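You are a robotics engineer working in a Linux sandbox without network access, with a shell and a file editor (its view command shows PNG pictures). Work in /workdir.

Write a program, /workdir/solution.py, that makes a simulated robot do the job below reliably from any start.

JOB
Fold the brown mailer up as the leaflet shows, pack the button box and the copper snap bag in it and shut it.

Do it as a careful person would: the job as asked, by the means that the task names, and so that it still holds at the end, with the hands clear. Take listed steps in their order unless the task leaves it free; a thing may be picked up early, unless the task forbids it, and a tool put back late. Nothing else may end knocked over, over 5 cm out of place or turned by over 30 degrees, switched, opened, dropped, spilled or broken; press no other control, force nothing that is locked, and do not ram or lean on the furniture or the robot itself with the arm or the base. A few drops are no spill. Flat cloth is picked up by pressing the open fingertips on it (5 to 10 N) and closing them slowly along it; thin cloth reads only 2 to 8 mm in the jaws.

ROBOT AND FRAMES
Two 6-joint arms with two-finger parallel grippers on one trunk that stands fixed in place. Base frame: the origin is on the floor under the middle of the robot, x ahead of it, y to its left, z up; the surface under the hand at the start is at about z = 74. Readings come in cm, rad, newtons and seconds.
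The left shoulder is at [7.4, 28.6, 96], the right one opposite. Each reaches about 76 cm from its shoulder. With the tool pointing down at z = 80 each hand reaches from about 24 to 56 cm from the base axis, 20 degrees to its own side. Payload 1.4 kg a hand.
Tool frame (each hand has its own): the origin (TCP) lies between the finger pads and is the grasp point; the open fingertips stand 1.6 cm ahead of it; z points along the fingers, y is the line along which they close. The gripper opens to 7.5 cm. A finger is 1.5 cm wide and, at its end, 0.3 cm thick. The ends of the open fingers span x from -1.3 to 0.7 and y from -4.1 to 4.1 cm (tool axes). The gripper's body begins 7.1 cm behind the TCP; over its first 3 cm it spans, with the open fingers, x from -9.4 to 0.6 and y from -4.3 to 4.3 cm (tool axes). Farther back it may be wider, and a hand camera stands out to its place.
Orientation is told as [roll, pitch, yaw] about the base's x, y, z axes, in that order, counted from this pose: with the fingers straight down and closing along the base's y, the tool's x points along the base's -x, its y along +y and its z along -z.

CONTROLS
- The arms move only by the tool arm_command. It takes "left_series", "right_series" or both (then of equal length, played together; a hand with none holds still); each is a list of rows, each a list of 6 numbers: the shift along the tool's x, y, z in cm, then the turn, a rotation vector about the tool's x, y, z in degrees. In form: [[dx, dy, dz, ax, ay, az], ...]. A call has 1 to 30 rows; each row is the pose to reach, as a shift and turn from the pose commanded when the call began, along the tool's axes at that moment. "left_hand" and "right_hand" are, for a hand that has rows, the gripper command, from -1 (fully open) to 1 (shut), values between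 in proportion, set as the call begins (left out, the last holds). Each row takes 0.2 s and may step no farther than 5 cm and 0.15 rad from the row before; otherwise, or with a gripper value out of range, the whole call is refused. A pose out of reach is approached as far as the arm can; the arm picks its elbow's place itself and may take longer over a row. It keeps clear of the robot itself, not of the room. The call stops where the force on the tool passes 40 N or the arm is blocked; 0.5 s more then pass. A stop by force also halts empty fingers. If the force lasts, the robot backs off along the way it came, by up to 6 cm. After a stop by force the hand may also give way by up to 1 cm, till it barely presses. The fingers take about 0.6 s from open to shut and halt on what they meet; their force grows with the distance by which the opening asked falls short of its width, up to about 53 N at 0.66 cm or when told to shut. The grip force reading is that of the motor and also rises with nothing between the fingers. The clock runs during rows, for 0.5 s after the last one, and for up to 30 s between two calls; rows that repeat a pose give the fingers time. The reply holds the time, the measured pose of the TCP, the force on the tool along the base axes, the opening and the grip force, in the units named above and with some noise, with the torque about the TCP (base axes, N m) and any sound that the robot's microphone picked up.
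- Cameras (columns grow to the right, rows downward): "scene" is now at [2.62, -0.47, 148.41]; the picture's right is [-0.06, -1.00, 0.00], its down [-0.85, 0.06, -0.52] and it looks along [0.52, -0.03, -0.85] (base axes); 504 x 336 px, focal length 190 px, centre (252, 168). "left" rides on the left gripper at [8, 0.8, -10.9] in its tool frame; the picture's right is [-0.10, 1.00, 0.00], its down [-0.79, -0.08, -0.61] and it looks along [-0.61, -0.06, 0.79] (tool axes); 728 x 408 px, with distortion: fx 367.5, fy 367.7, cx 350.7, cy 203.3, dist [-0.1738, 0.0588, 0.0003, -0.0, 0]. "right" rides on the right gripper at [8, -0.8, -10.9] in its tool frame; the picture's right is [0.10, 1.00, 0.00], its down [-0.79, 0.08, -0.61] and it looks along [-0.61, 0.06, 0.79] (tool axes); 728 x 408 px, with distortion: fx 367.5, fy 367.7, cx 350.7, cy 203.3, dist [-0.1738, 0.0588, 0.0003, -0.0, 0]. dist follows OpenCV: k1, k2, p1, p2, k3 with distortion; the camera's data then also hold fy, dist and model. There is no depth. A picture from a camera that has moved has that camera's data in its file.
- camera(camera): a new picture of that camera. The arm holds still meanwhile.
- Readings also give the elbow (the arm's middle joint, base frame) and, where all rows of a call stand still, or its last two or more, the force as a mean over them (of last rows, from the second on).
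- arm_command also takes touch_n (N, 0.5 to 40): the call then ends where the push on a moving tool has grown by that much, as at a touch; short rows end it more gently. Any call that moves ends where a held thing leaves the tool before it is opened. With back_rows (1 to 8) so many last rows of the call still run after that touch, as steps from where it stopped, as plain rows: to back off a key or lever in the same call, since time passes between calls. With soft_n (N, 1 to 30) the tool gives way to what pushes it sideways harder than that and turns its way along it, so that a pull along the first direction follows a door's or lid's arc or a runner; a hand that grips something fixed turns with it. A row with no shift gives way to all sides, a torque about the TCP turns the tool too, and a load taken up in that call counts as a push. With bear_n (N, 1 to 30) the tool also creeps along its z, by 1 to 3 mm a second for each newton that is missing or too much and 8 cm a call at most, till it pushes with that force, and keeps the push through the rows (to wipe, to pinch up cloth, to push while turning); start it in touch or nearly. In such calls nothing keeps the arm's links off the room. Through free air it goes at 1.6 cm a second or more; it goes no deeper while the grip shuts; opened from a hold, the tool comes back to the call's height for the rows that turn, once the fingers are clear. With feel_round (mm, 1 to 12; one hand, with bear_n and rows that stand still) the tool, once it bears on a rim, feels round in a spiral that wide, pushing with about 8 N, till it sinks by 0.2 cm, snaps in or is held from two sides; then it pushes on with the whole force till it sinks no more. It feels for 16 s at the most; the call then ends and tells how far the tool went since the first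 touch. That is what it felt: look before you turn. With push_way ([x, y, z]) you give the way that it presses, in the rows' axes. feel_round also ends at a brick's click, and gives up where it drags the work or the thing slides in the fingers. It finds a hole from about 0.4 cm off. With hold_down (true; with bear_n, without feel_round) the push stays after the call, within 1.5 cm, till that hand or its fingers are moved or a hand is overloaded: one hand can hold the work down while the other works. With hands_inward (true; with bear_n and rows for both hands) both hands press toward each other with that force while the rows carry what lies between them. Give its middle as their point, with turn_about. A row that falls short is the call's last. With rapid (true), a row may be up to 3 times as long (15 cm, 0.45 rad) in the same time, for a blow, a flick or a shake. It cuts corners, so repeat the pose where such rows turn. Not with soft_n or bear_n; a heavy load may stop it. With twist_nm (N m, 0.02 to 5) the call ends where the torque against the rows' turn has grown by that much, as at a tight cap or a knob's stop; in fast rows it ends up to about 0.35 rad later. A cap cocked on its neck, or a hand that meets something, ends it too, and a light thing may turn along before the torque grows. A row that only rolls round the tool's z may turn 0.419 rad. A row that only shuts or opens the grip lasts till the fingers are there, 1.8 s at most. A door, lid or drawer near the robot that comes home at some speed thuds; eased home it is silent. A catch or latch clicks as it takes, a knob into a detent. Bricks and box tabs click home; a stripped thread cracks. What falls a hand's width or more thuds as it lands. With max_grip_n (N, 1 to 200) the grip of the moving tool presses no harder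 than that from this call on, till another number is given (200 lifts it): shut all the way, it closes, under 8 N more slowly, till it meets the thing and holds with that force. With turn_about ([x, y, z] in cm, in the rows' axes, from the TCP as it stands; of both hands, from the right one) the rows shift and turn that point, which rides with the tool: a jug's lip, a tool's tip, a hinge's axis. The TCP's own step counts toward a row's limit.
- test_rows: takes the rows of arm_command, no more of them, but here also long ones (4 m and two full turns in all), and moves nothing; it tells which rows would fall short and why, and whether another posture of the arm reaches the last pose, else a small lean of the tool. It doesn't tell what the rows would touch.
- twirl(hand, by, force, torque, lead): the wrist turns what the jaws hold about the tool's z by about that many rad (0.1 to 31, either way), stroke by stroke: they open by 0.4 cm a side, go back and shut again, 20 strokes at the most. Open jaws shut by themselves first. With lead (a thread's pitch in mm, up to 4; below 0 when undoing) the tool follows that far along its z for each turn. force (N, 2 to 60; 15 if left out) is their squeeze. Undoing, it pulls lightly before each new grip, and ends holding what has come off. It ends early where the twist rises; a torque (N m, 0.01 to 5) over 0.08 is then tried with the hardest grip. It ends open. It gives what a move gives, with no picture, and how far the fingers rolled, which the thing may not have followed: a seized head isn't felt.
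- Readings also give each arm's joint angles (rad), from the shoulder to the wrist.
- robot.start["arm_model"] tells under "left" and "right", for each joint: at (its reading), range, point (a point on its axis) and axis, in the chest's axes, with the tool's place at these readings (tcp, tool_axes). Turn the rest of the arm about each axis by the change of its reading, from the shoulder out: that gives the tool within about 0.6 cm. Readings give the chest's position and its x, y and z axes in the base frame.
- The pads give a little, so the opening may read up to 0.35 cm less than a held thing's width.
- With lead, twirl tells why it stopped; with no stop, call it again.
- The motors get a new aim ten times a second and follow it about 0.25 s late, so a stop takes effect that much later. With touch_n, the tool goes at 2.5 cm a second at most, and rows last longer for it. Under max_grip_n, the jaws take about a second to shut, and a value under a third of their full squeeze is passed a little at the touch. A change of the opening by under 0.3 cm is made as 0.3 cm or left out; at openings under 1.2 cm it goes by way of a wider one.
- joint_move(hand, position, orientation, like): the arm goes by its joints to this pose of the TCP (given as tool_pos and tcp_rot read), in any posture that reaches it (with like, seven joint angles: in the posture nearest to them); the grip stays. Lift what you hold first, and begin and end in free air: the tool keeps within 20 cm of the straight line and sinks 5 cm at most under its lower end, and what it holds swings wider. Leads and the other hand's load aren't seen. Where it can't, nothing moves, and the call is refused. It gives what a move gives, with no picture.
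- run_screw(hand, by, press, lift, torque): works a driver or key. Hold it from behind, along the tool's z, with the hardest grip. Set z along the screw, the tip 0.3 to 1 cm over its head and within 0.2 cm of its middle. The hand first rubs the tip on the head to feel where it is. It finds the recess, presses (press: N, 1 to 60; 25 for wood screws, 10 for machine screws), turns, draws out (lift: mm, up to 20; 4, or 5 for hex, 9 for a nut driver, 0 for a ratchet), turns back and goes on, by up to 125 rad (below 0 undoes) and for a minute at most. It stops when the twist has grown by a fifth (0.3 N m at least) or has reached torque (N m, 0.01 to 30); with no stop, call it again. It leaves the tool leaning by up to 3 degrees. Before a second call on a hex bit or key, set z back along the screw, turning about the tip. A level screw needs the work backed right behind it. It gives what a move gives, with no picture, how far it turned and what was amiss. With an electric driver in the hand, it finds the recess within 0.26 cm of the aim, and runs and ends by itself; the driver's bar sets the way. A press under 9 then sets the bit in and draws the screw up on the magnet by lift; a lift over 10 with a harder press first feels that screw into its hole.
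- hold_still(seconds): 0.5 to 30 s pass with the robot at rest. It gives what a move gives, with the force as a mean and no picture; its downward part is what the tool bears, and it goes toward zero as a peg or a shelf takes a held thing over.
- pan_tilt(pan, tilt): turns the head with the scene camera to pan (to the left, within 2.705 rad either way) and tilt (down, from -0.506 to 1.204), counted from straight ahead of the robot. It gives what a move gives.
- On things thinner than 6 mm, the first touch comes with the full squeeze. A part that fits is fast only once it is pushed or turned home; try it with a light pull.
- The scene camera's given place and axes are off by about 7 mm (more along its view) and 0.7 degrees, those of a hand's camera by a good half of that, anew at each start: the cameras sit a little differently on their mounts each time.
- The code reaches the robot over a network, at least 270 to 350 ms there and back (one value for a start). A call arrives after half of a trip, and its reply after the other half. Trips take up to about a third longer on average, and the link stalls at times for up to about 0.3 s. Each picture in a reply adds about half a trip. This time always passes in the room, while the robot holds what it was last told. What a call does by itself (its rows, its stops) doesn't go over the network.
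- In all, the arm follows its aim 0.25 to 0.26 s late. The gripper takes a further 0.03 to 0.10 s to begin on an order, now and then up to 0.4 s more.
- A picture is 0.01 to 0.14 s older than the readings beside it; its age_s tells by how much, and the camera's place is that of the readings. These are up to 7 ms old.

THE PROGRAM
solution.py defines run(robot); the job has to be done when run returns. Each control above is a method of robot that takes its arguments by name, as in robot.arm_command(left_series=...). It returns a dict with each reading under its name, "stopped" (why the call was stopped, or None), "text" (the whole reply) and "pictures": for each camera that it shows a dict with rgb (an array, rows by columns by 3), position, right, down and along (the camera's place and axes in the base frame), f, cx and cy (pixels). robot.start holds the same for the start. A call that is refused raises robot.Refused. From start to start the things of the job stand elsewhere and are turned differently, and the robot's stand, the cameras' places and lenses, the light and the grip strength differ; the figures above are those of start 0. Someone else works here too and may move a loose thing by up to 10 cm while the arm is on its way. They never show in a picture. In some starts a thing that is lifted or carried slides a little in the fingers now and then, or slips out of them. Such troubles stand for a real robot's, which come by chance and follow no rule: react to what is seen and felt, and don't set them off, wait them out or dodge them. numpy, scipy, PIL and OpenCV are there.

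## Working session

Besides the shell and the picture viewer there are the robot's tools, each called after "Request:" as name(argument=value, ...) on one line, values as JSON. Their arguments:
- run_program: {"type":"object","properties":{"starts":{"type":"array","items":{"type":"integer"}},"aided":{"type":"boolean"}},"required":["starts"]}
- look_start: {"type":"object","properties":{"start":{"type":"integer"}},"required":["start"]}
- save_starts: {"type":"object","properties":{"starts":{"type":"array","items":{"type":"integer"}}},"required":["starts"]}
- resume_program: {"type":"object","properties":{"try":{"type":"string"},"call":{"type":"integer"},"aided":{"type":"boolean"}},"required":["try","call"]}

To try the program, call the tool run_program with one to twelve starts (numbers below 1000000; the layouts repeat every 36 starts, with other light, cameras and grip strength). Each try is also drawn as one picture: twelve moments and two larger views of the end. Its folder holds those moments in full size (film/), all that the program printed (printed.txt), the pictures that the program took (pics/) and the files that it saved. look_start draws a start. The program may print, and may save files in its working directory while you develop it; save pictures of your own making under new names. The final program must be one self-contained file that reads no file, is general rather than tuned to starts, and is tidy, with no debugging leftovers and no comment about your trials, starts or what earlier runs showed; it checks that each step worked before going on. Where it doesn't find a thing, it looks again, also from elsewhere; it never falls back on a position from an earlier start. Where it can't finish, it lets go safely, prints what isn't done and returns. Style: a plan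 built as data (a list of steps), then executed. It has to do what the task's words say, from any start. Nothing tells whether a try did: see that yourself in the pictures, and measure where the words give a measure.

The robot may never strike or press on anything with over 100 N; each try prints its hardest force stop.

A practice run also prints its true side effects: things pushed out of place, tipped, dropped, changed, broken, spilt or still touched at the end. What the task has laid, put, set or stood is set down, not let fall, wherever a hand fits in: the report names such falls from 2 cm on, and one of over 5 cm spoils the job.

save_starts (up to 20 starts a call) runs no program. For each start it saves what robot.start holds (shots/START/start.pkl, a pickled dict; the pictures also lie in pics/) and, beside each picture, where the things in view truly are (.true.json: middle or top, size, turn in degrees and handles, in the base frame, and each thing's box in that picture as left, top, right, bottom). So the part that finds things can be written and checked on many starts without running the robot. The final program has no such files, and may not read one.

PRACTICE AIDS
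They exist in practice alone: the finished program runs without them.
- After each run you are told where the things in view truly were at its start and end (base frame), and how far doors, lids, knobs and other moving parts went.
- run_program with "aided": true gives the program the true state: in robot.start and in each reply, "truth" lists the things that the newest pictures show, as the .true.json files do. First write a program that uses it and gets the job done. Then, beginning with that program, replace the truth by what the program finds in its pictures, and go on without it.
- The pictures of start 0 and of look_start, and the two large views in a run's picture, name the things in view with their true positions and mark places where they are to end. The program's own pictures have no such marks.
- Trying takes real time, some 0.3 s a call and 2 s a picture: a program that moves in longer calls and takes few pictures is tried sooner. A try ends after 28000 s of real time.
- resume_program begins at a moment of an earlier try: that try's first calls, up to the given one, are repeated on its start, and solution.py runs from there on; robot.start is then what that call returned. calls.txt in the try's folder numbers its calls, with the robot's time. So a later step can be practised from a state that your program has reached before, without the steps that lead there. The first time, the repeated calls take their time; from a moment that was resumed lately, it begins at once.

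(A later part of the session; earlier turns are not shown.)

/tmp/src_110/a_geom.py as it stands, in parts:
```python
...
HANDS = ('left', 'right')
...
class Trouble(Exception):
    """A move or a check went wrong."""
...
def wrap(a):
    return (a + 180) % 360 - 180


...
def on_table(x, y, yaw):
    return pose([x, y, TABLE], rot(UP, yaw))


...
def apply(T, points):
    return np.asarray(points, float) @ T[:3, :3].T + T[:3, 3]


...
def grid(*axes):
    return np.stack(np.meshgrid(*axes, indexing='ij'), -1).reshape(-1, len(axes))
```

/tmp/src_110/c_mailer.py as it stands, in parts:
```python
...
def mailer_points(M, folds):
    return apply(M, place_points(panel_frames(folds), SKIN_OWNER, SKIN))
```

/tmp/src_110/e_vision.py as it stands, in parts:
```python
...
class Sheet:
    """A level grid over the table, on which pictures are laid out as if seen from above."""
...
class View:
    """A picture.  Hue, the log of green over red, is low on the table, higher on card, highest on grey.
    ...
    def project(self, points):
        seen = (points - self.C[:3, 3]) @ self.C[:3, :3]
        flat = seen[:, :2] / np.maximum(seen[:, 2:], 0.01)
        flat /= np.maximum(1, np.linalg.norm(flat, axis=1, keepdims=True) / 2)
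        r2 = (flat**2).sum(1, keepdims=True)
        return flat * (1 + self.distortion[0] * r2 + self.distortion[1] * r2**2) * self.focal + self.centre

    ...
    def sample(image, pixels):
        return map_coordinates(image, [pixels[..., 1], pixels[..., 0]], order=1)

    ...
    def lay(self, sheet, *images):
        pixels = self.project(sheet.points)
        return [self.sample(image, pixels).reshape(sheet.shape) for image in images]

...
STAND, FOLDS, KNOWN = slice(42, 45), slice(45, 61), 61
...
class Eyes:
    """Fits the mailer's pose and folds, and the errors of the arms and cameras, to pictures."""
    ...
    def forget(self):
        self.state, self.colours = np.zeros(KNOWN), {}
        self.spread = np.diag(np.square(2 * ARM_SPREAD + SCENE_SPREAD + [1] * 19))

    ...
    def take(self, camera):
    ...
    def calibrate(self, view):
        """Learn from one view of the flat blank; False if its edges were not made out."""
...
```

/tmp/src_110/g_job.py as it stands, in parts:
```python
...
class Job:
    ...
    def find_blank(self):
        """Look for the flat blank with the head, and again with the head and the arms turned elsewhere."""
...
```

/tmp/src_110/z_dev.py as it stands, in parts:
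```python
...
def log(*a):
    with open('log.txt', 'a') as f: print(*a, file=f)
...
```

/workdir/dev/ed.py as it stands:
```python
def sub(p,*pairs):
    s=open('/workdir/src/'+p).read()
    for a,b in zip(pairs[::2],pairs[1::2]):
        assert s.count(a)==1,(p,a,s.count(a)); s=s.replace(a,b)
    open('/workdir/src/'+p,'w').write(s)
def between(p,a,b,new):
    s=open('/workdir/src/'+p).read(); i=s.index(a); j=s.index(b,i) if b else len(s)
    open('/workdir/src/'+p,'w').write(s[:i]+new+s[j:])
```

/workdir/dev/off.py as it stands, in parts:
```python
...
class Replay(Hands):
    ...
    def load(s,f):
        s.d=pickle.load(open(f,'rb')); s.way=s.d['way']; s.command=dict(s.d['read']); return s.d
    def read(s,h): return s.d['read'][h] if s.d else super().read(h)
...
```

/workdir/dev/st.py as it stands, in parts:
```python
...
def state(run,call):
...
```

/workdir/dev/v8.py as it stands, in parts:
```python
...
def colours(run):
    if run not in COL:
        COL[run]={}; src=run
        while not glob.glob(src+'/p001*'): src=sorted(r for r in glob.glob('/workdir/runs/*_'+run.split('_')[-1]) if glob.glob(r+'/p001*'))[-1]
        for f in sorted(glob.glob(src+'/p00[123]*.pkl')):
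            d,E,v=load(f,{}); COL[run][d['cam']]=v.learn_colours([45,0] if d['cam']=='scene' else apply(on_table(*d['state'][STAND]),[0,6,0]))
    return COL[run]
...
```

```bash
cd /workdir; cat src/e_vision.py; cat runs/114_start289/log.txt | cut -c1-200; ls runs/114_start289
```

```text
# ---------------------------------------------------------------------------------------- pictures

def make_marks():
    """Points along the panels' edges and round the two slots: owner, point, way out of the card."""
    slots = [np.array([(8 * s, -1.1), (8 * s, 1.1), (8.41 * s, 1.1), (8.41 * s, -1.1)][::s]) for s in (1, -1)]
    owners, points, outward = [], [], []
    for owner, loop in [*enumerate(OUTLINES), *((0, slot) for slot in slots)]:
        for a, b in zip(loop, np.roll(loop, -1, 0)):
            count = max(1, round(np.linalg.norm(b - a) / 0.5))
            owners += [owner] * count
            points += [[*(a + (b - a) * (k + 0.5) / count), 0] for k in range(count)]
            outward += [cross([*unit(b - a), 0], UP)] * count
    return np.array(owners), np.array(points), np.array(outward)


MARK_OWNER, MARKS, MARK_OUT = make_marks()
CORNER_OWNER = np.repeat(np.arange(len(NAMES)), [len(outline) for outline in OUTLINES])
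CORNERS = np.pad(np.vstack(OUTLINES), [(0, 0), (0, 1)])
MARK_IN_SLOT = (MARK_OWNER == 0) & (np.abs(MARKS[:, :2]) < [8.6, 2]).all(1)


def first_panel(frames, eye, points):
    """The panel that the ray to each point meets first (-1: none), and at what share of the way."""
    found, share = np.full(len(points), -1), np.full(len(points), np.inf)
    for i, F in enumerate(frames):
        start, rays = (eye - F[:3, 3]) @ F[:3, :3], (points - eye) @ F[:3, :3]
        t = (np.sign(start[2]) * CARD / 2 - start[2]) / (rays[:, 2] + 1e-12)
        hits = start[:2] + t[:, None] * rays[:, :2]
        k = np.flatnonzero((t > 0) & (t < share) & (hits > OUTLINES[i].min(0)).all(1)
                           & (hits < OUTLINES[i].max(0)).all(1))
        k = k[inside(OUTLINES[i], hits[k])]
        found[k], share[k] = i, t[k]
    return found, share


def camera_pose(picture):
    return pose(picture['position'], frame(picture['along'], np.asarray(picture['right'])))


class Sheet:
    """A level grid over the table, on which pictures are laid out as if seen from above."""

    def __init__(self, middle, half, scale, height=0.):
        self.corner, self.scale, self.z = np.asarray(middle[:2]) - half, scale, TABLE + height
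        self.shape = tuple((2 * scale * np.broadcast_to(half, 2)).astype(int) + 1)
        self.points = self.at(grid(*map(np.arange, self.shape)))

    def at(self, cells):
        return np.c_[self.corner + np.atleast_2d(cells) / self.scale, np.full(len(np.atleast_2d(cells)), self.z)]


class View:
    """A picture.  Hue, the log of green over red, is low on the table, higher on card, highest on grey.

    Of the two tones, which shade hardly changes, one is higher on wood than on card, the other on grey.
    """

    def __init__(self, camera, picture):
        self.camera, self.given = camera, camera_pose(picture)
        self.focal = np.array([picture['f'], picture.get('fy', picture['f'])])
        self.centre, self.distortion = np.array([picture['cx'], picture['cy']]), picture.get('dist', (0, 0))
        rgb = picture['rgb'].astype(np.float32) + 5
        red, green, blue = np.moveaxis(rgb, 2, 0)
        red[:] = np.where(red > 254, np.maximum(red, green * (green / blue)**0.65), red)    # mend burnt-out red
        rgb = gaussian_filter(rgb, (0.7, 0.7, 0))
        soft = np.log(gaussian_filter(rgb, (0.8, 0.8, 0)))
        self.light, self.hue, self.blue = np.log(rgb[..., 1]), soft[..., 1] - soft[..., 0], soft[..., 2] - soft[..., 0]
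        self.free = np.pad(np.ones(np.array(self.hue.shape) - 4, np.float32), 2)
        self.tones = np.stack([self.blue - 3.2 * self.hue + 0.09 * soft[..., 1], self.hue - 0.06 * soft[..., 1]])
        self.C, self.table_hue, self.card = self.given, None, None

    def project(self, points):
        seen = (points - self.C[:3, 3]) @ self.C[:3, :3]
        flat = seen[:, :2] / np.maximum(seen[:, 2:], 0.01)
        flat /= np.maximum(1, np.linalg.norm(flat, axis=1, keepdims=True) / 2)
        r2 = (flat**2).sum(1, keepdims=True)
        return flat * (1 + self.distortion[0] * r2 + self.distortion[1] * r2**2) * self.focal + self.centre

    @staticmethod
    def sample(image, pixels):
        return map_coordinates(image, [pixels[..., 1], pixels[..., 0]], order=1)

    def hide(self, parts, rim):
        """Leave out what these convex parts cover, and a rim of so many pixels."""
        for part in parts:
            part = part[(part - self.C[:3, 3]) @ self.C[:3, 2] > 2]
            if len(part) > 2:
                hull = cv2.convexHull(self.project(part).astype(np.int32))
                cv2.fillConvexPoly(self.free, hull, 0)
                cv2.polylines(self.free, [hull], True, 0, 2 * rim + 1)

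    def lay(self, sheet, *images):
        pixels = self.project(sheet.points)
        return [self.sample(image, pixels).reshape(sheet.shape) for image in images]

    def learn_colours(self, middle):
        """Split the brown round a point into table and card; gives the table's hue and the card's tones."""
        hue, blue, free, *tones = self.lay(Sheet(middle, 30, 2), self.hue, self.blue, self.free, *self.tones)
        brown = (free > 0.5) & (blue < -0.25) & (hue > -0.55) & (hue < -0.06)
        if brown.sum() < 200:
            raise Trouble('the table is not in view')
        table, card = np.percentile(hue[brown], [10, 90])
        for _ in range(4):
            table, card = (np.median(hue[brown & (s * (hue - (table + card) / 2) >= 0)]) for s in (-1, 1))
        return table, np.array([np.median(tone[brown & (np.abs(hue - card) < 0.02)]) for tone in tones])

    def use_colours(self, table_hue, card_tones):
        """Mark the card with 1, other things with -1 and the arms with 0.

        Upright card in the shade is lit by the table and takes its tone, but it is much darker.
        """
        wood, grey = self.tones - card_tones[:, None, None]
        table = (wood > 0.15) & (grey < 0) & (self.free > 0.5)
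        dark = np.median(self.light[table] if table.any() else 0) - 0.55 - gaussian_filter(self.light, 0.8)
        self.table_hue = table_hue
        likeness = np.minimum(np.maximum(0.12 - np.abs(wood), dark / 3), 0.07 - grey)
        self.card = np.clip(likeness / 0.04, -1, 1) * self.free

    def cover(self, frames):
        """By how many square cm the card within the mailer's outline outweighs other things."""
        corners = (self.project(place_points(frames, CORNER_OWNER, CORNERS)) * 16).astype(np.int32)
        mask = np.zeros(self.card.shape, np.uint8)
        for i in range(len(NAMES)):
            cv2.fillPoly(mask, [corners[CORNER_OWNER == i]], 1, shift=4)
        scale = np.linalg.norm(frames[0, :3, 3] - self.C[:3, 3]) / self.focal[0]
        return cv2.mean(self.card, mask)[0] * cv2.countNonZero(mask) * scale**2

    def seek(self, M, reach, turns, pull=0.):
        """The pose near M at which the flat blank's outline covers most card."""
        small, large = Sheet(M[:3, 3], 30, 2), Sheet(M[:3, 3], 30 + reach, 2)
        card, shifts = self.lay(large, self.card)[0], Sheet([0, 0], reach, 2).points * [1, 1, 0]
        options = []
        for turn in turns:
            turned, shape = M @ pose(0 * UP, rot(UP, turn)), np.zeros(small.shape, np.float32)
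            corners = (apply(turned, CORNERS)[:, :2] - small.corner)[:, ::-1] * small.scale * 16
            for i in range(len(NAMES)):
                cv2.fillPoly(shape, [corners[CORNER_OWNER == i].astype(np.int32)], 1, shift=4)
            scores = cv2.matchTemplate(card, shape, cv2.TM_CCORR).ravel() - pull * ((shifts**2).sum(1) + turn**2 / 9)
            options.append((scores.max(), pose(shifts[scores.argmax()]) @ turned))
        return max(options, key=lambda option: option[0])[1]

    def edges(self, frames, among=slice(None)):
        """The marks that should show: owner, point, pixel, normal in the picture, whether card is behind."""
        eye = self.C[:3, 3]
        facing = np.einsum('ij,ij->i', frames[:, :3, 2], eye - frames[:, :3, 3])
        k = np.arange(len(MARKS))[among]
        local = MARKS[k] + np.outer(np.sign(facing[MARK_OWNER[k]]), UP) * CARD / 2
        points = place_points(frames, MARK_OWNER[k], local)
        pixels = self.project(points)
        ok = (self.sample(self.free, pixels) > 0.5) & (
            np.abs(facing[MARK_OWNER[k]]) > 0.17 * np.linalg.norm(points - eye, axis=1))
        k, local, points, pixels = k[ok], local[ok], points[ok], pixels[ok]
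        owners = MARK_OWNER[k]
        out, up = np.einsum('nij,nj->ni', frames[owners, :3, :3], MARK_OUT[k]), frames[owners, :3, 2]
        along = self.project(points + 0.05 * np.cross(up, out)) - pixels
        normals = along[:, ::-1] * [1, -1] / np.linalg.norm(along, axis=1, keepdims=True)
        spread = ((self.project(points + 0.05 * out) - pixels) * normals).sum(1, keepdims=True) / 0.05
        normals *= np.sign(spread)
        aside = out * np.clip(2.5 / np.abs(spread), 0.2, 2)
        front = first_panel(frames, eye, points - aside)[0]
        behind, share = first_panel(frames, eye, points + aside)
        alike = np.abs(np.einsum('ij,ij->i', up, frames[behind, :3, 2])) > 0.9
        ok = (front == owners) & (first_panel(frames, eye, points - 0.1 * out)[0] == owners) & np.where(
            MARK_IN_SLOT[k], np.abs(spread[:, 0]) > 7, (behind < 0) | ((share > 0.97) & ~alike))
        return owners[ok], local[ok], pixels[ok], normals[ok], ((behind >= 0) & ~MARK_IN_SLOT[k])[ok]

    def contrast(self, pixels, normals, on_card):
        """How much like an edge of the card the picture is at these pixels."""
        step = self.sample(self.light, pixels - normals) - self.sample(self.light, pixels + normals)
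        inner, outer = (self.sample(self.card, pixels + k * normals) for k in (-2.5, 2.5))
        tint = np.abs(self.sample(self.tones[0], pixels - normals) - self.sample(self.tones[0], pixels + normals))
        ok = (inner > -0.5) & (on_card | (outer < inner - 0.3))
        return ok * (self.sample(self.free, pixels) > 0.5) * (np.abs(step) + np.where(on_card, 0, tint))

    def match(self, frames, reach):
        """Marks with an edge within reach (cm): owner, point, pixel of the edge, normal, reach in pixels."""
        owners, local, pixels, normals, on_card = self.edges(frames)
        distance = np.linalg.norm(place_points(frames, owners, local) - self.C[:3, 3], axis=1)
        span = np.maximum(reach * self.focal[0] / distance, 2)
        ticks = np.linspace(-1, 1, 2 * int(span.max(initial=2) * 1.5) + 1)
        offsets = span[:, None] * ticks
        contrast = self.contrast(pixels[:, None] + offsets[..., None] * normals[:, None], normals[:, None],
                                 on_card[:, None])
        before, here, after = contrast[:, :-2], contrast[:, 1:-1], contrast[:, 2:]
        worth = np.minimum(here, 0.2) * (here >= before) * (here >= after) * (1 - ticks[1:-1]**2 / 2)
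        k = np.arange(len(owners)), worth.argmax(1)
        between = (before[k] - after[k]) / (before[k] - 2 * here[k] + after[k] - 1e-9) / 2
        offset = offsets[:, 1:-1][k] + np.clip(between, -0.5, 0.5) * span * (ticks[1] - ticks[0])
        ok = worth[k] > 0.03
        self.found, self.expected = ok.sum(), len(ok)
        return owners[ok], local[ok], (pixels + offset[:, None] * normals)[ok], normals[ok], span[ok]


# -------------------------------------------------------------------------- the state of the world

ERRORS = {'left': slice(0, 18), 'right': slice(18, 36), 'scene': slice(36, 42)}
STAND, FOLDS, KNOWN = slice(42, 45), slice(45, 61), 61
FOLD = dict(zip(NAMES[1:], range(FOLDS.start, FOLDS.stop)))
ROLLED = 75     # a side wall springs back from this angle unless it has clicked home
LOCKED = {hand: [FOLD[name] for name in FOLD if name in ('front', 'back') or hand in name and 'wing' not in name]
          for hand in HANDS}
MADE_OUT = 0.6      # the share of the mailer's edges that a fit has to find
ARM_SPREAD = [1, 1, 1, 2, 2, 2, 0.8, 0.5, 0.4, 0.4, 0.8, 0.6, 0.25, 0.25, 0.6, 0.2, 0.2, 0.2]
SCENE_SPREAD = [0.7, 0.7, 1.2, 0.7, 0.7, 0.7]
JITTER = np.array([0.06, 0.06, 0.06, 0.12, 0.12, 0.12])

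Fit = namedtuple('Fit', 'worth share state')


def state_frames(state):
    return on_table(*state[STAND]) @ panel_frames(dict(zip(NAMES[1:], state[FOLDS])))


def altered(state, i, value):
    return np.where(np.arange(KNOWN) == i, value, state)


class Eyes:
    """Fits the mailer's pose and folds, and the errors of the arms and cameras, to pictures."""

    def __init__(self, hands):
        pictures = hands.robot.start['pictures']
        self.hands = hands
        self.mounts = {hand: inverse(hands.read(hand)) @ camera_pose(pictures[hand]) for hand in HANDS}
        self.forget()

    def forget(self):
        self.state, self.colours = np.zeros(KNOWN), {}
        self.spread = np.diag(np.square(2 * ARM_SPREAD + SCENE_SPREAD + [1] * 19))

    def place(self, view, errors):
        if view.camera == 'scene':
            return view.given @ twist(errors)
        mount = self.mounts[view.camera]
        q = joints_for(view.camera, view.given @ inverse(mount))[0]
        return true_pose(view.camera, q, view.way, errors) @ mount @ twist(errors[12:])

    def take(self, camera):
        view = View(camera, self.hands.call('camera', camera=camera)['pictures'][camera])
        view.way, view.C = self.hands.way.get(camera), None
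        view.C = self.place(view, self.state[ERRORS[camera]])
        for hand in HANDS:
            parts = arm_parts(hand, self.hands.true(hand), self.hands.gap(hand))
            view.hide(parts[:3] if hand == camera else parts, 3 if camera == 'scene' else 12)
        if camera in self.colours:
            view.use_colours(*self.colours[camera])
        return view

    def misfit(self, view, state, jitter, matches):
        """Distances of the marks from their edges, and their derivatives by the state and by the jitter."""
        owners, local, pixels, normals, _ = matches
        errors, frames = state[ERRORS[view.camera]], state_frames(state)
        C = self.place(view, errors)
        view.C = C @ twist(jitter)
        points = place_points(frames, owners, local)
        here = view.project(points)
        slope = np.column_stack([((view.project(points + 1e-3 * e) - here) * normals).sum(1) / 1e-3
                                 for e in (X, Y, UP)])
        turning = lambda centre: np.radians(np.cross(points - centre, slope))
        by_jitter = -np.c_[slope @ C[:3, :3], turning(C[:3, 3]) @ C[:3, :3]]
        by_state = np.zeros((len(points), KNOWN))
        by_state[:, ERRORS[view.camera]] = by_jitter @ np.column_stack(
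            [untwist(inverse(C) @ self.place(view, errors + 1e-3 * e)) / 1e-3 for e in np.eye(len(errors))])
        by_state[:, STAND] = np.c_[slope[:, :2], turning(frames[0, :3, 3])[:, 2]]
        for i, F in enumerate(frames[1:], 1):
            by_state[:, FOLDS.start + i - 1] = CARRIES[i, owners] * (
                turning(apply(F, CREASE_POINT[i])) @ F[:3, :3] @ CREASE_AXIS[i])
        return ((here - pixels) * normals).sum(1), by_state, by_jitter

    def fit(self, views, state, spread, reaches, hints=()):
        """The likeliest state, with its spread; hints are first matches for each view."""
        mean = np.r_[state, np.zeros(6 * len(views))]
        known = block_diag(np.linalg.inv(spread), *[np.diag(JITTER**-2)] * len(views))
        x, jitters = mean.copy(), [slice(KNOWN + 6 * k, KNOWN + 6 * k + 6) for k in range(len(views))]
        for reach in [None] * bool(hints) + list(reaches):
            matches = [view.match(state_frames(x), reach) for view in views] if reach else hints
            for _ in range(2):
                curve, slope = known.copy(), known @ (x - mean)
                for view, jitter, match in zip(views, jitters, matches):
                    J = np.zeros((len(match[0]), len(x)))
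                    distance, J[:, :KNOWN], J[:, jitter] = self.misfit(view, x, x[jitter], match)
                    weight = 1 / (1 + (3 * distance / match[-1])**2) / 1.5**2
                    curve += J.T @ (weight[:, None] * J)
                    slope += J.T @ (weight * distance)
                x = x - np.linalg.solve(curve, slope)
            for view, jitter in zip(views, jitters):
                view.C = self.place(view, x[ERRORS[view.camera]]) @ twist(x[jitter])
        return x[:KNOWN], np.linalg.inv(curve)[:KNOWN, :KNOWN]

    def find_blank(self, view):
        """Begin with the flat blank, wherever it lies in the head's view; False if it is not made out."""
        view.use_colours(*view.learn_colours([45, 0]))
        M = view.seek(on_table(45, 0, 0), 30, range(0, 360, 6))
        self.state[STAND] = *M[:2, 3], yaw_of(M)
        self.spread[STAND, STAND], self.spread[FOLDS, FOLDS] = np.diag([9, 9, 36]), 0.01 * np.eye(len(NAMES) - 1)
        return self.calibrate(view)

    def calibrate(self, view):
        """Learn from one view of the flat blank; False if its edges were not made out."""
        M = on_table(*self.state[STAND])
        colours = self.colours.get(view.camera) or view.learn_colours(apply(M, [0, 6, 0]))
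        view.use_colours(*colours)
        seeming = view.seek(M, 9, range(-12, 13, 2), pull=1)
        owners, local, pixels, normals, _ = view.edges(seeming @ panel_frames({}))
        hint = owners, local, pixels, normals, np.full(len(owners), 200)
        state, spread = self.fit([view], self.state, self.spread, (1.6, 1, 0.6, 0.35, 0.2), [hint])
        if view.found < max(50, 0.55 * view.expected):
            return False
        self.state, self.spread = state, spread
        self.colours[view.camera] = colours
        for hand in HANDS:
            self.hands.errors[hand] = state[ERRORS[hand]]
            self.hands.goal[hand] = Aim(self.hands.true(hand))
        return True

    @staticmethod
    def search(views, guess, reach, turn):
        """The guess, moved to where the mailer's points fall on most card in all views."""
        points = place_points(panel_frames(dict(zip(NAMES[1:], guess[FOLDS]))), SKIN_OWNER[::17], SKIN[::17])
        shifts = grid(*[np.arange(-reach, reach + 1, 1.5)] * 2, [0])
        options = []
        for stand in guess[STAND] + np.outer(range(-turn, turn + 1, 6), UP):
            cloud = (apply(on_table(*stand), points) + shifts[:, None]).reshape(-1, 3)
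            scores = sum(view.sample(view.card, view.project(cloud)).reshape(len(shifts), -1).mean(1) for view in views)
            options.append((scores.max(), *(stand + shifts[scores.argmax()])))
        return np.r_[guess[:STAND.start], max(options)[1:], guess[FOLDS]]

    @staticmethod
    def climb(views, guess, ranges):
        """From a guess, the pose and folds at which the mailer's outline covers most card in all views."""
        def worth(state):
            frames = state_frames(state)
            return sum(view.cover(frames) for view in views) - 0.15 * np.abs(state - guess)[FOLDS].sum()

        state = guess
        for size in (1, 0.4):
            scans = [(i, state[i] + size * step * np.arange(-2, 3))
                     for i, step in enumerate((0.5, 0.5, 1.5), STAND.start)]
            scans += [(i, np.arange(*span, 8) if size == 1 else np.clip(state[i] + np.arange(-9, 10, 3), *span))
                      for i, span in ranges.items()]
            for i, values in scans:
                state = max([state] + [altered(state, i, value) for value in values], key=worth)
        return state

    @staticmethod
    def scan(views, state, ranges):
        """The state with each of these folds at the angle at which most edges are found."""
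        def worth(state):
            frames = state_frames(state)
            return sum(len(view.match(frames, 0.5)[0]) - 0.7 * view.expected for view in views)

        for i, span in ranges.items():
            state = max([state] + [altered(state, i, value) for value in np.arange(*span, 10)], key=worth)
        return state

    def refine(self, views, state, loose, credit=0):
        """Fit pose and folds to the edges; gives the fit's worth, its share of edges found, and the state."""
        doubts, state = np.where(np.isin(range(KNOWN), list(loose)), 5, 2.), state.copy()
        for hand in HANDS:
            doubts[FOLD[f'{hand} top']] = 0.01
            if state[FOLD[f'{hand} outer']] > ROLLED:
                state[LOCKED[hand]], doubts[LOCKED[hand]] = 89.5, 0.01
        spread = block_diag(self.spread[:STAND.start, :STAND.start], np.diag(doubts[STAND.start:]**2))
        cameras = [view.C for view in views]
        fitted = self.fit(views, state, spread, (1, 0.6, 0.35, 0.25))[0]
        cover = sum(view.cover(state_frames(fitted)) for view in views)
        found, expected = np.sum([(view.found, view.expected) for view in views], axis=0)
        for view, C in zip(views, cameras):
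            view.C = C
        state[STAND.start:], share = fitted[STAND.start:], found / max(expected, 1)
        return Fit(credit + share * (cover + found - 0.7 * expected), share, state)

    def track(self, views, changes):
        """Follow the mailer, given the angles that some folds should have now; False if it is not made out."""
        hoped, ranges = self.state.copy(), {}
        for name, angle in changes.items():
            i, least = FOLD[name], -58 if 'ear' in name else -10
            hoped[i], ranges[i] = angle, (least, max(angle, self.state[i]) + 25)
        guesses = [hoped, self.state][:1 + bool(changes)]
        fits = [self.refine(views, hoped, ranges, credit=30)]      # the likeliest case
        best = lambda: max(fits, key=lambda fit: fit.worth)
        for reach, turn, loose in ((10.5, 24, ranges), (21, 180, dict.fromkeys(FOLD.values(), (-10, 130)))):
            starts = guesses + [self.search(views, guess, reach, turn) for guess in guesses]
            fits += [self.refine(views, self.climb(views, start, loose), loose) for start in starts]
            fits.append(self.refine(views, self.scan(views, best().state, ranges), loose))
            if best().share > MADE_OUT:
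                self.state = best().state
                return True
        return False
1 1 joint_move | M=39.9,0.4,77.0 box=32.1,-25.0,74.9,-85.0 bag=34.3,36.3,74.9,-12.0 
2 3 joint_move |  
3 4 pan_tilt |  
   seek button box scene 0.84 32.0,-24.5 -88 off -0.1,0.5 -3
   seek copper snap bag scene 0.86 33.5,37.0 -9 off -0.8,0.7 3
5 10 l18 19.3,14.6,20.8 e0.0,0.2,-0.4 g7.5 F2 r18 -21.1,5.8,20.9 e-0.1,0.1,-0.3 g7.5 F2 |  
8 16 l12 15.4,-0.5,15.5 e0.0,-0.1,-0.1 g7.5 F3 r12 -11.0,-5.9,15.5 e-0.0,0.2,-0.1 g7.5 F1 |  
11 22 l19 9.2,11.7,13.8 e-0.0,0.0,0.1 g7.5 F3 r19 -10.6,7.6,13.8 e-0.1,0.1,0.1 g7.5 F4 |  
14 28 l14 12.3,12.6,11.2 e-0.0,0.2,-0.2 g7.5 F2 r14 -13.6,7.0,11.0 e-0.1,0.2,-0.4 g7.5 F3 |  
17 33 l11 9.4,2.8,9.5 e0.0,0.1,0.1 g7.5 F4 r11 -6.8,-0.5,9.5 e-0.1,0.2,0.0 g7.5 F5 |  
20 36 joint_move |  
21 37 joint_move |  
22 39 pan_tilt |  
   seek button box scene 0.84 32.0,-24.5 -88 off -0.1,0.5 -3
   seek copper snap bag scene 0.87 33.5,37.0 -11 off -0.8,0.7 1
24 45 l18 19.2,14.6,21.0 e-0.0,0.1,-0.2 g7.5 F1 r18 -21.0,5.8,20.9 e-0.0,0.1,-0.2 g7.5 F3 |  
27 50 l12 15.2,-0.6,15.5 e-0.2,-0.2,-0.1 g7.5 F4 r12 -11.2,-5.7,15.3 e-0.2,0.3,-0.3 g7.5 F5 |  
30 56 l19 9.3,11.7,13.9 e0.0,-0.0,0.1 g7.5 F4 r19 -10.6,7.6,13.8 e-0.1,0.1,0.0 g7.5 F5 |  
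33 62 l14 12.2,12.5,11.2 e-0.0,0.2,-0.2 g7.5 F2 r14 -13.6,6.9,11.1 e-0.1,0.1,-0.3 g7.5 F3 |  
36 67 l11 9.4,2.7,9.4 e0.0,0.0,-0.0 g7.5 F4 r11 -6.8,-0.6,9.4 e-0.1,0.1,-0.1 g7.5 F6 |  
39 70 joint_move |  
40 72 joint_move |  
41 73 pan_tilt |  
   seek button box scene 0.84 32.0,-24.5 -88 off -0.1,0.5 -3
   seek copper snap bag scene 0.86 33.5,37.0 -11 off -0.8,0.7 1
43 79 l18 19.1,14.6,20.8 e-0.1,0.2,-0.3 g7.5 F2 r18 -21.0,5.7,20.9 e-0.0,-0.0,-0.2 g7.5 F3 |  
calls.txt
film
film.png
log.txt
p001_scene.pkl
p002_left.pkl
p003_right.pkl
p004_left.pkl
p005_right.pkl
p006_left.pkl
p007_right.pkl
p008_left.pkl
p009_right.pkl
p010_left.pkl
p011_right.pkl
p012_scene.pkl
p013_left.pkl
p014_right.pkl
p015_left.pkl
p016_right.pkl
p017_left.pkl
p018_right.pkl
p019_left.pkl
p020_right.pkl
p021_left.pkl
p022_right.pkl
p023_scene.pkl
p024_left.pkl
pics
printed.txt
solution.py
```

```bash
cd /workdir; cat dev/pk.py; python3 dev/pk.py 114_start289 0:12; ls dev; cat dev/st.py
```

```text
# pk.py run [from to] : montage of the pictures saved by the hook
exec(open('/workdir/dev/off.py').read())
r=glob.glob('/workdir/runs/'+sys.argv[1]+'*')[0]; fs=sorted(glob.glob(r+'/p*.pkl')); fs=eval('fs['+sys.argv[2]+']') if len(sys.argv)>2 else fs
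ims=[]
for f in fs:
    d=pickle.load(open(f,'rb')); im=d['pic']['rgb']
    im=cv2.resize(im[30:234,70:434],None,fx=2,fy=2,interpolation=cv2.INTER_CUBIC) if d['cam']=='scene' else im[::-1,::-1].copy()
    cv2.putText(im,os.path.basename(f)[:-4],(5,20),0,.7,(0,255,0),2); ims.append(im)
sheet(ims,3 if len(ims)>4 else 2,k=.7 if len(ims)>4 else 1)
arm.py
bot2.py
bot3.py
cal.pkl
cam.py
dry.py
e1.py
e10.py
e11.py
e12.py
e13.py
e14.py
e15.py
e16.py
e17.py
e18.py
e2.py
e3.py
e4.py
e5.py
e6.py
e7.py
e8.py
e9.py
ed.py
fin.py
fit.py
g1.py
lay2.py
lay3.py
lib.py
looks.py
mk.sh
model.py
mont.py
off.py
pk.py
pnp.pkl
self.pkl
shape.py
show.sh
slip.py
slip2.py
st.py
states
steps.py
sum.py
surveys.pkl
t1.py
t10.py
t11.py
t12.py
t13.py
t14.py
t15.py
t16.py
t17.py
t18.py
t2.py
t3.py
t4.py
t5.py
t6.py
t7.py
t8.py
t9.py
tr.py
u1.py
u2.py
u3.py
u4.py
u5.py
u6.py
v1.py
v2.py
v3.py
v4.py
v5.py
v6.py
v7.py
v8.py
v9.py
w1.py
w10.py
w11.py
w12.py
w13.py
w14.py
w15.py
w16.py
w17.py
w18.py
w19.py
w2.py
w20.py
w21.py
w22.py
w23.py
w24.py
w25.py
w26.py
w27.py
w28.py
w29.py
w3.py
w30.py
w31.py
w32.py
w4.py
w5.py
w6.py
w7.py
w8.py
w9.py
x1.py
x2.py
x3.py
x4.py
x5.py
x6.py
x7.py
y1.py
y2.py
y3.py
y4.py
y5.py
y6.py
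y7.py
y8.py
z1.py
z10.py
z2.py
z3.py
z5.py
z6.py
z7.py
z8.py
z9.py
zoom.py
exec(open('/workdir/dev/off.py').read())
class Mock:
    class Refused(Exception): pass
    def __init__(s,T): s.T=dict(T); s.g={h:0 for h in HANDS}; s.t=0; s.worst=99; s.start=s.rep(); s.trace=[]
    def rep(s):
        r=dict(t=s.t,text='',stopped=None)
        for h in HANDS: r[h+'_tool_pos']=s.T[h][:3,3]; r[h+'_tcp_rot']=Rotation.from_matrix(s.T[h][:3,:3]@TOOL_DOWN).as_euler('xyz'); r[h+'_finger_gap']=s.g[h]
        return r
    def hold_still(s,seconds): s.t+=seconds; return s.rep()
    def arm_command(s,**k):
        for h in HANDS:
            if h+'_series' in k:
                rows=k[h+'_series']; n=len(rows); P=[twist(np.array(r)) for r in rows]
                s.trace.append((h,[s.T[h]@b for b in P])); s.T[h]=s.T[h]@P[-1]
                if h+'_hand' in k: s.g[h]=max(3.75*(1-k[h+'_hand']),4.8*(k.get('max_grip_n')==18))
        s.t+=.2*n+.8; return s.rep()
def state(run,call):
    t=float([l for l in open(glob.glob(f'/workdir/runs/{run}')[0]+'/calls.txt') if l.startswith(f'{call} ')][0].split()[1])
    fs=[f for f in glob.glob('/workdir/dev/states/*') if abs(float(os.path.basename(f).split('_')[0])-t)<.06]
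    S=[S for S in (pickle.load(open(f,'rb')) for f in sorted(fs,key=os.path.getmtime)) if S['D']['calls']==call][-1]
    J=Job.__new__(Job); J.hands=Hands(Mock(S['H']['command'])); vars(J.hands).update(S['H']); J.hands.goal={h:Aim(**a) for h,a in S['goal'].items()}
    J.eyes=Eyes.__new__(Eyes); vars(J.eyes).update(S['E']); J.eyes.hands=J.hands; J.items=make_items(); J.load=None; J.pressed=S['pressed']; J.tries=Counter()
    J.room=Room.__new__(Room); vars(J.room).update(S['room']); J.room.middle=getattr(J.room,"middle",0); J.room.sheet=Sheet([50,0],np.array([35,75]),1)
    for i,s in zip(J.items,S['items']): vars(i).update(s)
    J.D=S['D']; return J
```

View /workdir/v/a.png

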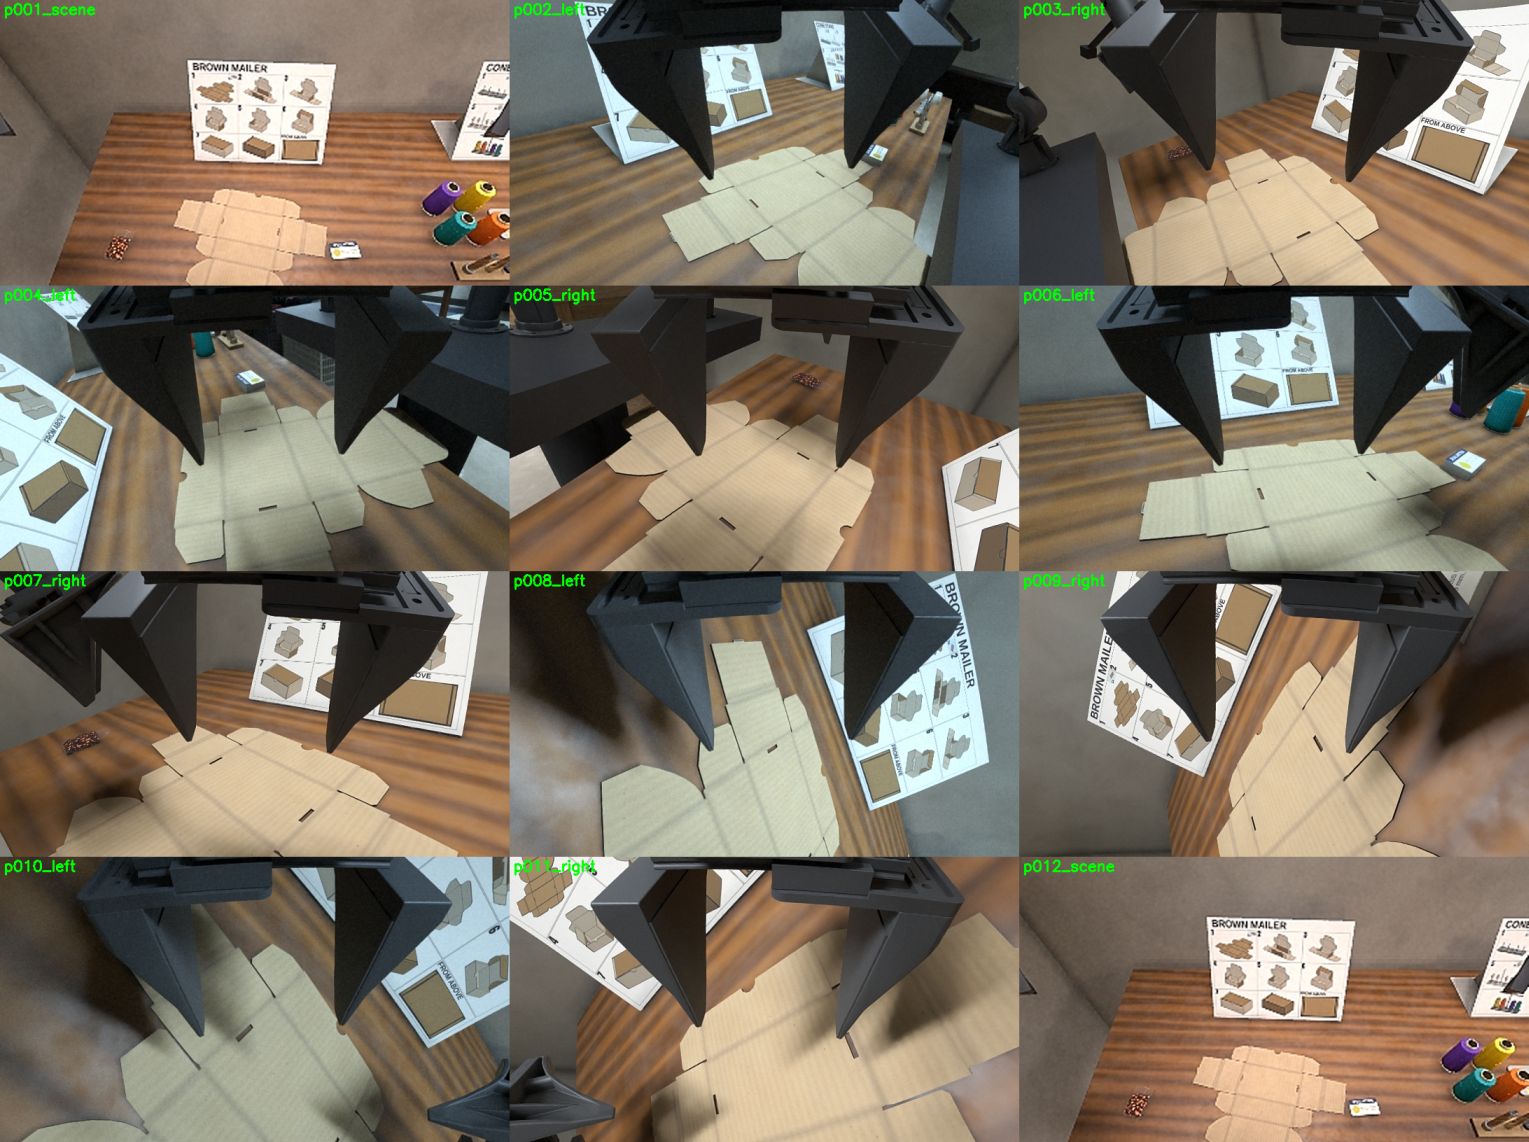

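```bash
cd /workdir; cat dev/off.py; cat > dev/cast.py <<'EOF'
exec(open('/workdir/dev/off.py').read())
rows={c:[] for c in ('scene','left','right')}; seen=set()
for r in sorted(glob.glob('/workdir/runs/*'))[::-1]:
    s=int(r.split('start')[-1]) if 'start' in r else None
    fs=sorted(glob.glob(r+'/p00[123]_*.pkl'))
    if s in seen or len(fs)<3 or 'scene' not in fs[0]: continue
    for f in fs:
        d=pickle.load(open(f,'rb'))
        if 'brown mailer' not in d['truth']: continue
        t=d['truth']['brown mailer']; M=on_table(*t['centre'][:2],t['yaw']); v=View(d['cam'],d['pic'])
        P=apply(M,grid(np.arange(-6,6.1,1),np.arange(-6,18.1,1),[0.3])); px=v.project(P); ok=v.sample(v.free,px)>.5
        ok&=v.sample(v.light,px)>np.log(70)
        if ok.sum()<50: continue
        card=[np.median(v.sample(i,px)[ok]) for i in (v.hue,v.blue,np.exp(v.light))]
        G=grid(np.arange(36,58,1.),np.arange(-34,35,1.),[74]); far=cKDTree(mailer_points(M,{})).query(G)[0]>3; px=v.project(G[far]); ok=(v.sample(v.free,px)>.5)&(v.sample(v.blue,px)<card[1]+.0)
        table=[np.median(v.sample(i,px)[ok]) for i in (v.hue,v.blue,np.exp(v.light))] if ok.sum()>20 else [np.nan]*3
        rows[d['cam']].append([s,*card,*table]); seen.add(s)
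np.set_printoptions(precision=2,suppress=True,linewidth=150)
for c,R in rows.items():
    R=np.array(R); print(c,len(R)); A=np.c_[R[:,1:],R[:,1:3]-R[:,4:6]]
    print(np.nanpercentile(A,[0,2,16,50,84,98,100],axis=0)); print(R[np.argsort(-R[:,1])[:3]]); print(R[np.argsort(-R[:,2])[:3]])
pickle.dump(rows,open('/tmp/cast.pkl','wb'))
EOF
python3 dev/cast.py
```

```text
import pickle,glob,time,sys,os
exec(''.join(open(f).read() for f in sorted(glob.glob('/workdir/src/[a-y]_*.py'))))
np.set_printoptions(precision=2,suppress=True,linewidth=200)
def overlay(view,rgb,frames,reach=None,k=1):
    im=cv2.resize(rgb,None,fx=k,fy=k,interpolation=cv2.INTER_CUBIC); fr=cv2.resize(view.free,None,fx=k,fy=k)<.5; im[fr]=im[fr]//2+np.array([0,0,60],np.uint8)
    own,P,uv,n,on=view.edges(frames); pt=lambda q:tuple((((q+.5)*k-.5)*16).round().astype(int))
    for q,o in zip(uv,on): cv2.circle(im,pt(q),14,(255,0,255) if o else (0,0,255),-1,cv2.LINE_AA,4)
    if reach:
        for q in view.match(frames,reach)[2]: cv2.circle(im,pt(q),10,(0,255,0),-1,cv2.LINE_AA,4)
    return im if view.camera=='scene' else im[::-1,::-1]
def sheet(ims,cols,out='v/a.png',k=1):
    h=max(i.shape[0] for i in ims); w=max(i.shape[1] for i in ims); W=np.zeros((h*((len(ims)+cols-1)//cols),w*cols,3),np.uint8)
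    for i,im in enumerate(ims): W[i//cols*h:i//cols*h+im.shape[0],i%cols*w:i%cols*w+im.shape[1]]=im
    cv2.imwrite('/workdir/'+out,cv2.resize(W,None,fx=k,fy=k,interpolation=cv2.INTER_AREA)[...,::-1])
class Replay(Hands):
    def __init__(s,start):
        class R: pass
        r=R(); r.start=start; s.d=None; super().__init__(r)
    def load(s,f):
        s.d=pickle.load(open(f,'rb')); s.way=s.d['way']; s.command=dict(s.d['read']); return s.d
    def read(s,h): return s.d['read'][h] if s.d else super().read(h)
    def gap(s,h): return s.d['gap'][h]
    def call(s,c,**k): return dict(pictures={s.d['cam']:s.d['pic']})
scene 126
[[ -0.26  -0.63 113.28  -0.43  -0.89  59.19   0.11   0.16]
 [ -0.24  -0.6  123.41  -0.41  -0.85  70.22   0.13   0.18]
 [ -0.2   -0.53 150.37  -0.36  -0.75  86.21   0.15   0.2 ]
 [ -0.16  -0.45 171.27  -0.32  -0.67 102.99   0.16   0.22]
 [ -0.13  -0.36 206.92  -0.28  -0.58 123.41   0.17   0.24]
 [ -0.09  -0.28 234.9   -0.24  -0.49 136.1    0.18   0.27]
 [ -0.06  -0.27 255.82  -0.22  -0.48 149.59   0.18   0.27]]
[[ 81.    -0.06  -0.27 234.27  -0.22  -0.48 131.49]
 [126.    -0.08  -0.29 219.52  -0.23  -0.51 132.95]
 [ 81.    -0.08  -0.28 238.51  -0.22  -0.48 133.96]]
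[[ 81.    -0.06  -0.27 234.27  -0.22  -0.48 131.49]
 [ 58.    -0.1   -0.27 231.13  -0.26  -0.48 126.94]
 [ 81.    -0.08  -0.28 238.51  -0.22  -0.48 133.96]]
left 125
[[ -0.3   -0.72 134.28  -0.49  -1.    68.74   0.13   0.23]
 [ -0.23  -0.57 139.63  -0.41  -0.89  78.88   0.15   0.23]
 [ -0.19  -0.51 163.24  -0.38  -0.81  93.33   0.17   0.27]
 [ -0.16  -0.44 188.27  -0.35  -0.74 108.55   0.18   0.3 ]
 [ -0.12  -0.36 218.33  -0.3   -0.64 127.16   0.19   0.33]
 [ -0.08  -0.25 251.95  -0.26  -0.54 152.15   0.21   0.36]
 [  0.03  -0.09 259.4   -0.15  -0.39 158.82   0.21   0.42]]
[[289.     0.03  -0.09 207.85  -0.15  -0.39 125.89]
 [137.    -0.07  -0.22 187.46  -0.25  -0.52 100.44]
 [231.    -0.07  -0.3  231.77  -0.26  -0.58 117.12]]
[[289.     0.03  -0.09 207.85  -0.15  -0.39 125.89]
 [137.    -0.07  -0.22 187.46  -0.25  -0.52 100.44]
 [136.    -0.09  -0.24 241.78  -0.3   -0.54 153.03]]
right 124
[[ -0.31  -0.68 122.49  -0.5   -1.02  64.91   0.13   0.15]
 [ -0.26  -0.65 136.47  -0.45  -0.96  67.61   0.15   0.2 ]
 [ -0.2   -0.52 151.49  -0.4   -0.87  78.25   0.18   0.3 ]
 [ -0.16  -0.45 174.11  -0.36  -0.77  93.5    0.2    0.33]
 [ -0.12  -0.35 199.4   -0.32  -0.68 107.37   0.21   0.37]
 [ -0.1   -0.28 230.15  -0.29  -0.62 135.5    0.23   0.41]
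 [ -0.05  -0.22 243.15  -0.2   -0.47 143.92   0.24   0.43]]
[[220.    -0.05  -0.22 222.12  -0.27  -0.6  129.57]
 [278.    -0.07  -0.32 185.6   -0.2   -0.47 140.64]
 [137.    -0.1   -0.26 175.02  -0.3   -0.63  77.09]]
[[220.    -0.05  -0.22 222.12  -0.27  -0.6  129.57]
 [137.    -0.1   -0.26 175.02  -0.3   -0.63  77.09]
 [ 58.    -0.1   -0.26 186.58  -0.31  -0.61  76.98]]
```

```bash
cd /workdir; cat > dev/sv.py <<'EOF'
# sv.py part nparts [gain r,g,b] [pattern]: replay the first survey of stored runs
exec(open(os.environ.get('OFF','/workdir/dev/off.py')).read()) if (os:=__import__('os')) else 0
part,n=int(sys.argv[1]),int(sys.argv[2]); gain=np.array(eval(sys.argv[3])) if len(sys.argv)>3 else np.ones(3); pat=sys.argv[4] if len(sys.argv)>4 else '1[01]*'
runs={}
for r in sorted(glob.glob(f'/workdir/runs/{pat}')):
    fs=sorted(glob.glob(r+'/p0[01]*_*.pkl'))
    if len(fs)>=11 and fs[0].endswith('p001_scene.pkl') and fs[1].endswith('p002_left.pkl'): runs[int(r.split('start')[-1])]=fs[:11]
for s in sorted(runs)[part::n]:
    H=Replay.__new__(Replay); H.errors={h:np.zeros(12) for h in HANDS}; H.goal={}; E=Eyes.__new__(Eyes); E.hands=H; E.forget(); out=''; sh=[]
    try:
        for k,f in enumerate(runs[s]):
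            d=H.load(f); E.mounts=d['mounts']; d['pic']['rgb']=np.clip(d['pic']['rgb']*gain,0,255).astype(np.uint8); v=E.take(d['cam'])
            ok=E.find_blank(v) if k==0 else E.calibrate(v); out+='.' if ok else d['cam'][0].upper(); sh.append(v.found/max(1,v.expected))
    except Trouble as e: out+=str(e)
    t=d['truth']['brown mailer']
    print(s,out,f'{min(sh):.2f} {np.mean(sh):.2f}',np.r_[E.state[STAND][:2]-t['centre'][:2],wrap(E.state[STAND][2]-t['yaw'])].round(1),*[f'{c[0]:.3f} {c[1][0]:.3f} {c[1][1]:.3f} |' for c in E.colours.values()],flush=True)
EOF
export OMP_NUM_THREADS=1; time (python3 dev/sv.py 0 2 > /tmp/old0.txt & python3 dev/sv.py 1 2 > /tmp/old1.txt; wait); cat /tmp/old[01].txt | sort -n > /tmp/old.txt; wc -l /tmp/old.txt; grep -v ' \.\.\.\.\.\.\.\.\.\.\. ' /tmp/old.txt
```

```text
103 /tmp/old.txt
137 .L......... 0.10 0.73 [-0.4 -0.1  0.1] -0.280 0.529 -0.425 | -0.298 0.505 -0.404 | -0.247 0.447 -0.385 |
161 ..........R 0.55 0.83 [0.2 0.4 0.7] -0.301 0.514 -0.452 | -0.398 0.615 -0.520 | -0.389 0.525 -0.479 |
231 .......L... 0.16 0.76 [-0.5 -0.2  0.1] -0.283 0.501 -0.445 | -0.267 0.425 -0.400 | -0.381 0.613 -0.515 |
240 .L......... 0.20 0.74 [-0.9 -0.   0.1] -0.319 0.596 -0.505 | -0.360 0.524 -0.486 | -0.307 0.455 -0.443 |
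289 .L.L.L.L.L. 0.03 0.46 [-0.5  0.5  0.9] -0.335 0.681 -0.509 | -0.306 0.530 -0.428 |
real	3m23.764s
user	6m26.876s
sys	0m2.226s
```

```bash
cd /workdir; cat > /tmp/e3.py <<'EOF'
exec(open('dev/ed.py').read())
between('e_vision.py', '''        """Split the brown round a point''', "        table, card = np.percentile", '''        """Split the brown round a point into table and card; gives the table's hue and the card's tones.

        Each camera has a colour cast of its own, so brown is whatever is near the reddest large part.
        """
        hue, blue, free, *tones = self.lay(Sheet(middle, 30, 2), self.hue, self.blue, self.free, *self.tones)
        seen = free > 0.5
        if seen.sum() < 400:
            raise Trouble('the table is not in view')
        wood_hue, wood_blue = np.percentile([hue[seen], blue[seen]], 20, axis=1)
        brown = seen & (blue < wood_blue + 0.5) & (np.abs(hue - wood_hue - 0.07) < 0.26)
''')
sub('e_vision.py', "self.card = np.clip(likeness / 0.04, -1, 1) * self.free", "self.card = np.float32(np.clip(likeness / 0.04, -1, 1) * self.free)")
EOF
python3 /tmp/e3.py; export OMP_NUM_THREADS=1; (python3 dev/sv.py 0 2 > /tmp/new0.txt & python3 dev/sv.py 1 2 > /tmp/new1.txt; wait); cat /tmp/new[01].txt | sort -n > /tmp/new.txt; grep -v ' \.\.\.\.\.\.\.\.\.\.\. ' /tmp/new.txt; grep -E "^(289|137|240|231) " /tmp/new.txt; cat > /tmp/cmp.py <<'EOF'
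import re,numpy as np,sys
rd=lambda f:{int(l.split()[0]):[float(x) for x in re.findall(r'-?\d+\.\d*',l.split(' ',2)[2])] for l in open(f)}
a,b=rd(sys.argv[1]),rd(sys.argv[2]); np.set_printoptions(precision=3,suppress=True,linewidth=200)
D=np.array([[s,*(np.array(b[s])-a[s])] for s in a if len(a[s])==len(b[s])]); print(np.percentile(D[:,1:],[0,5,50,95,100],axis=0)); print(D[np.abs(D[:,6:]).max(1)>.015])
EOF
python3 /tmp/cmp.py /tmp/old.txt /tmp/new.txt
```

```text
161 ..........R 0.55 0.83 [0.2 0.4 0.7] -0.301 0.511 -0.450 | -0.398 0.615 -0.520 | -0.389 0.525 -0.479 |
231 .......L... 0.09 0.76 [-0.5 -0.2  0.1] -0.282 0.500 -0.443 | -0.267 0.424 -0.399 | -0.381 0.613 -0.515 |
240 .L......... 0.20 0.74 [-0.9 -0.   0.1] -0.319 0.596 -0.505 | -0.360 0.527 -0.487 | -0.306 0.425 -0.422 |
137 ........... 0.69 0.79 [-0.4 -0.1  0.1] -0.279 0.529 -0.425 | -0.248 0.457 -0.378 | -0.298 0.505 -0.403 |
231 .......L... 0.09 0.76 [-0.5 -0.2  0.1] -0.282 0.500 -0.443 | -0.267 0.424 -0.399 | -0.381 0.613 -0.515 |
240 .L......... 0.20 0.74 [-0.9 -0.   0.1] -0.319 0.596 -0.505 | -0.360 0.527 -0.487 | -0.306 0.425 -0.422 |
289 ........... 0.71 0.80 [-0.5  0.3  0.9] -0.335 0.681 -0.509 | -0.145 0.294 -0.288 | -0.306 0.529 -0.428 |
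[[-0.07  -0.01  -0.1   -0.1    0.    -0.001 -0.007 -0.001 -0.001 -0.053 -0.015 -0.051 -0.033 -0.018]
 [-0.01   0.     0.     0.     0.     0.    -0.002  0.     0.    -0.001 -0.002  0.     0.     0.   ]
 [ 0.     0.     0.     0.     0.     0.     0.     0.     0.     0.     0.     0.     0.     0.   ]
 [ 0.     0.     0.     0.     0.     0.001  0.     0.001  0.     0.002  0.001  0.     0.001  0.001]
 [ 0.59   0.06   0.1    0.     0.1    0.001  0.001  0.004  0.05   0.021  0.045  0.001  0.058  0.022]]
[[ 85.      0.      0.      0.      0.      0.     -0.001   0.      0.      0.      0.016  -0.006   0.      0.      0.   ]
 [136.      0.      0.02    0.      0.      0.      0.001  -0.007   0.004   0.001  -0.053   0.045   0.      0.      0.001]
 [137.      0.59    0.06    0.      0.      0.      0.001   0.      0.      0.05   -0.048   0.026  -0.051   0.058  -0.018]
 [220.      0.      0.      0.      0.      0.      0.001   0.      0.      0.     -0.001   0.      0.     -0.033   0.022]
 [239.      0.     -0.01    0.      0.      0.      0.      0.      0.      0.      0.021  -0.015   0.      0.      0.   ]
 [240.      0.      0.      0.      0.      0.      0.      0.      0.      0.      0.003  -0.001   0.001  -0.03    0.021]]
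```

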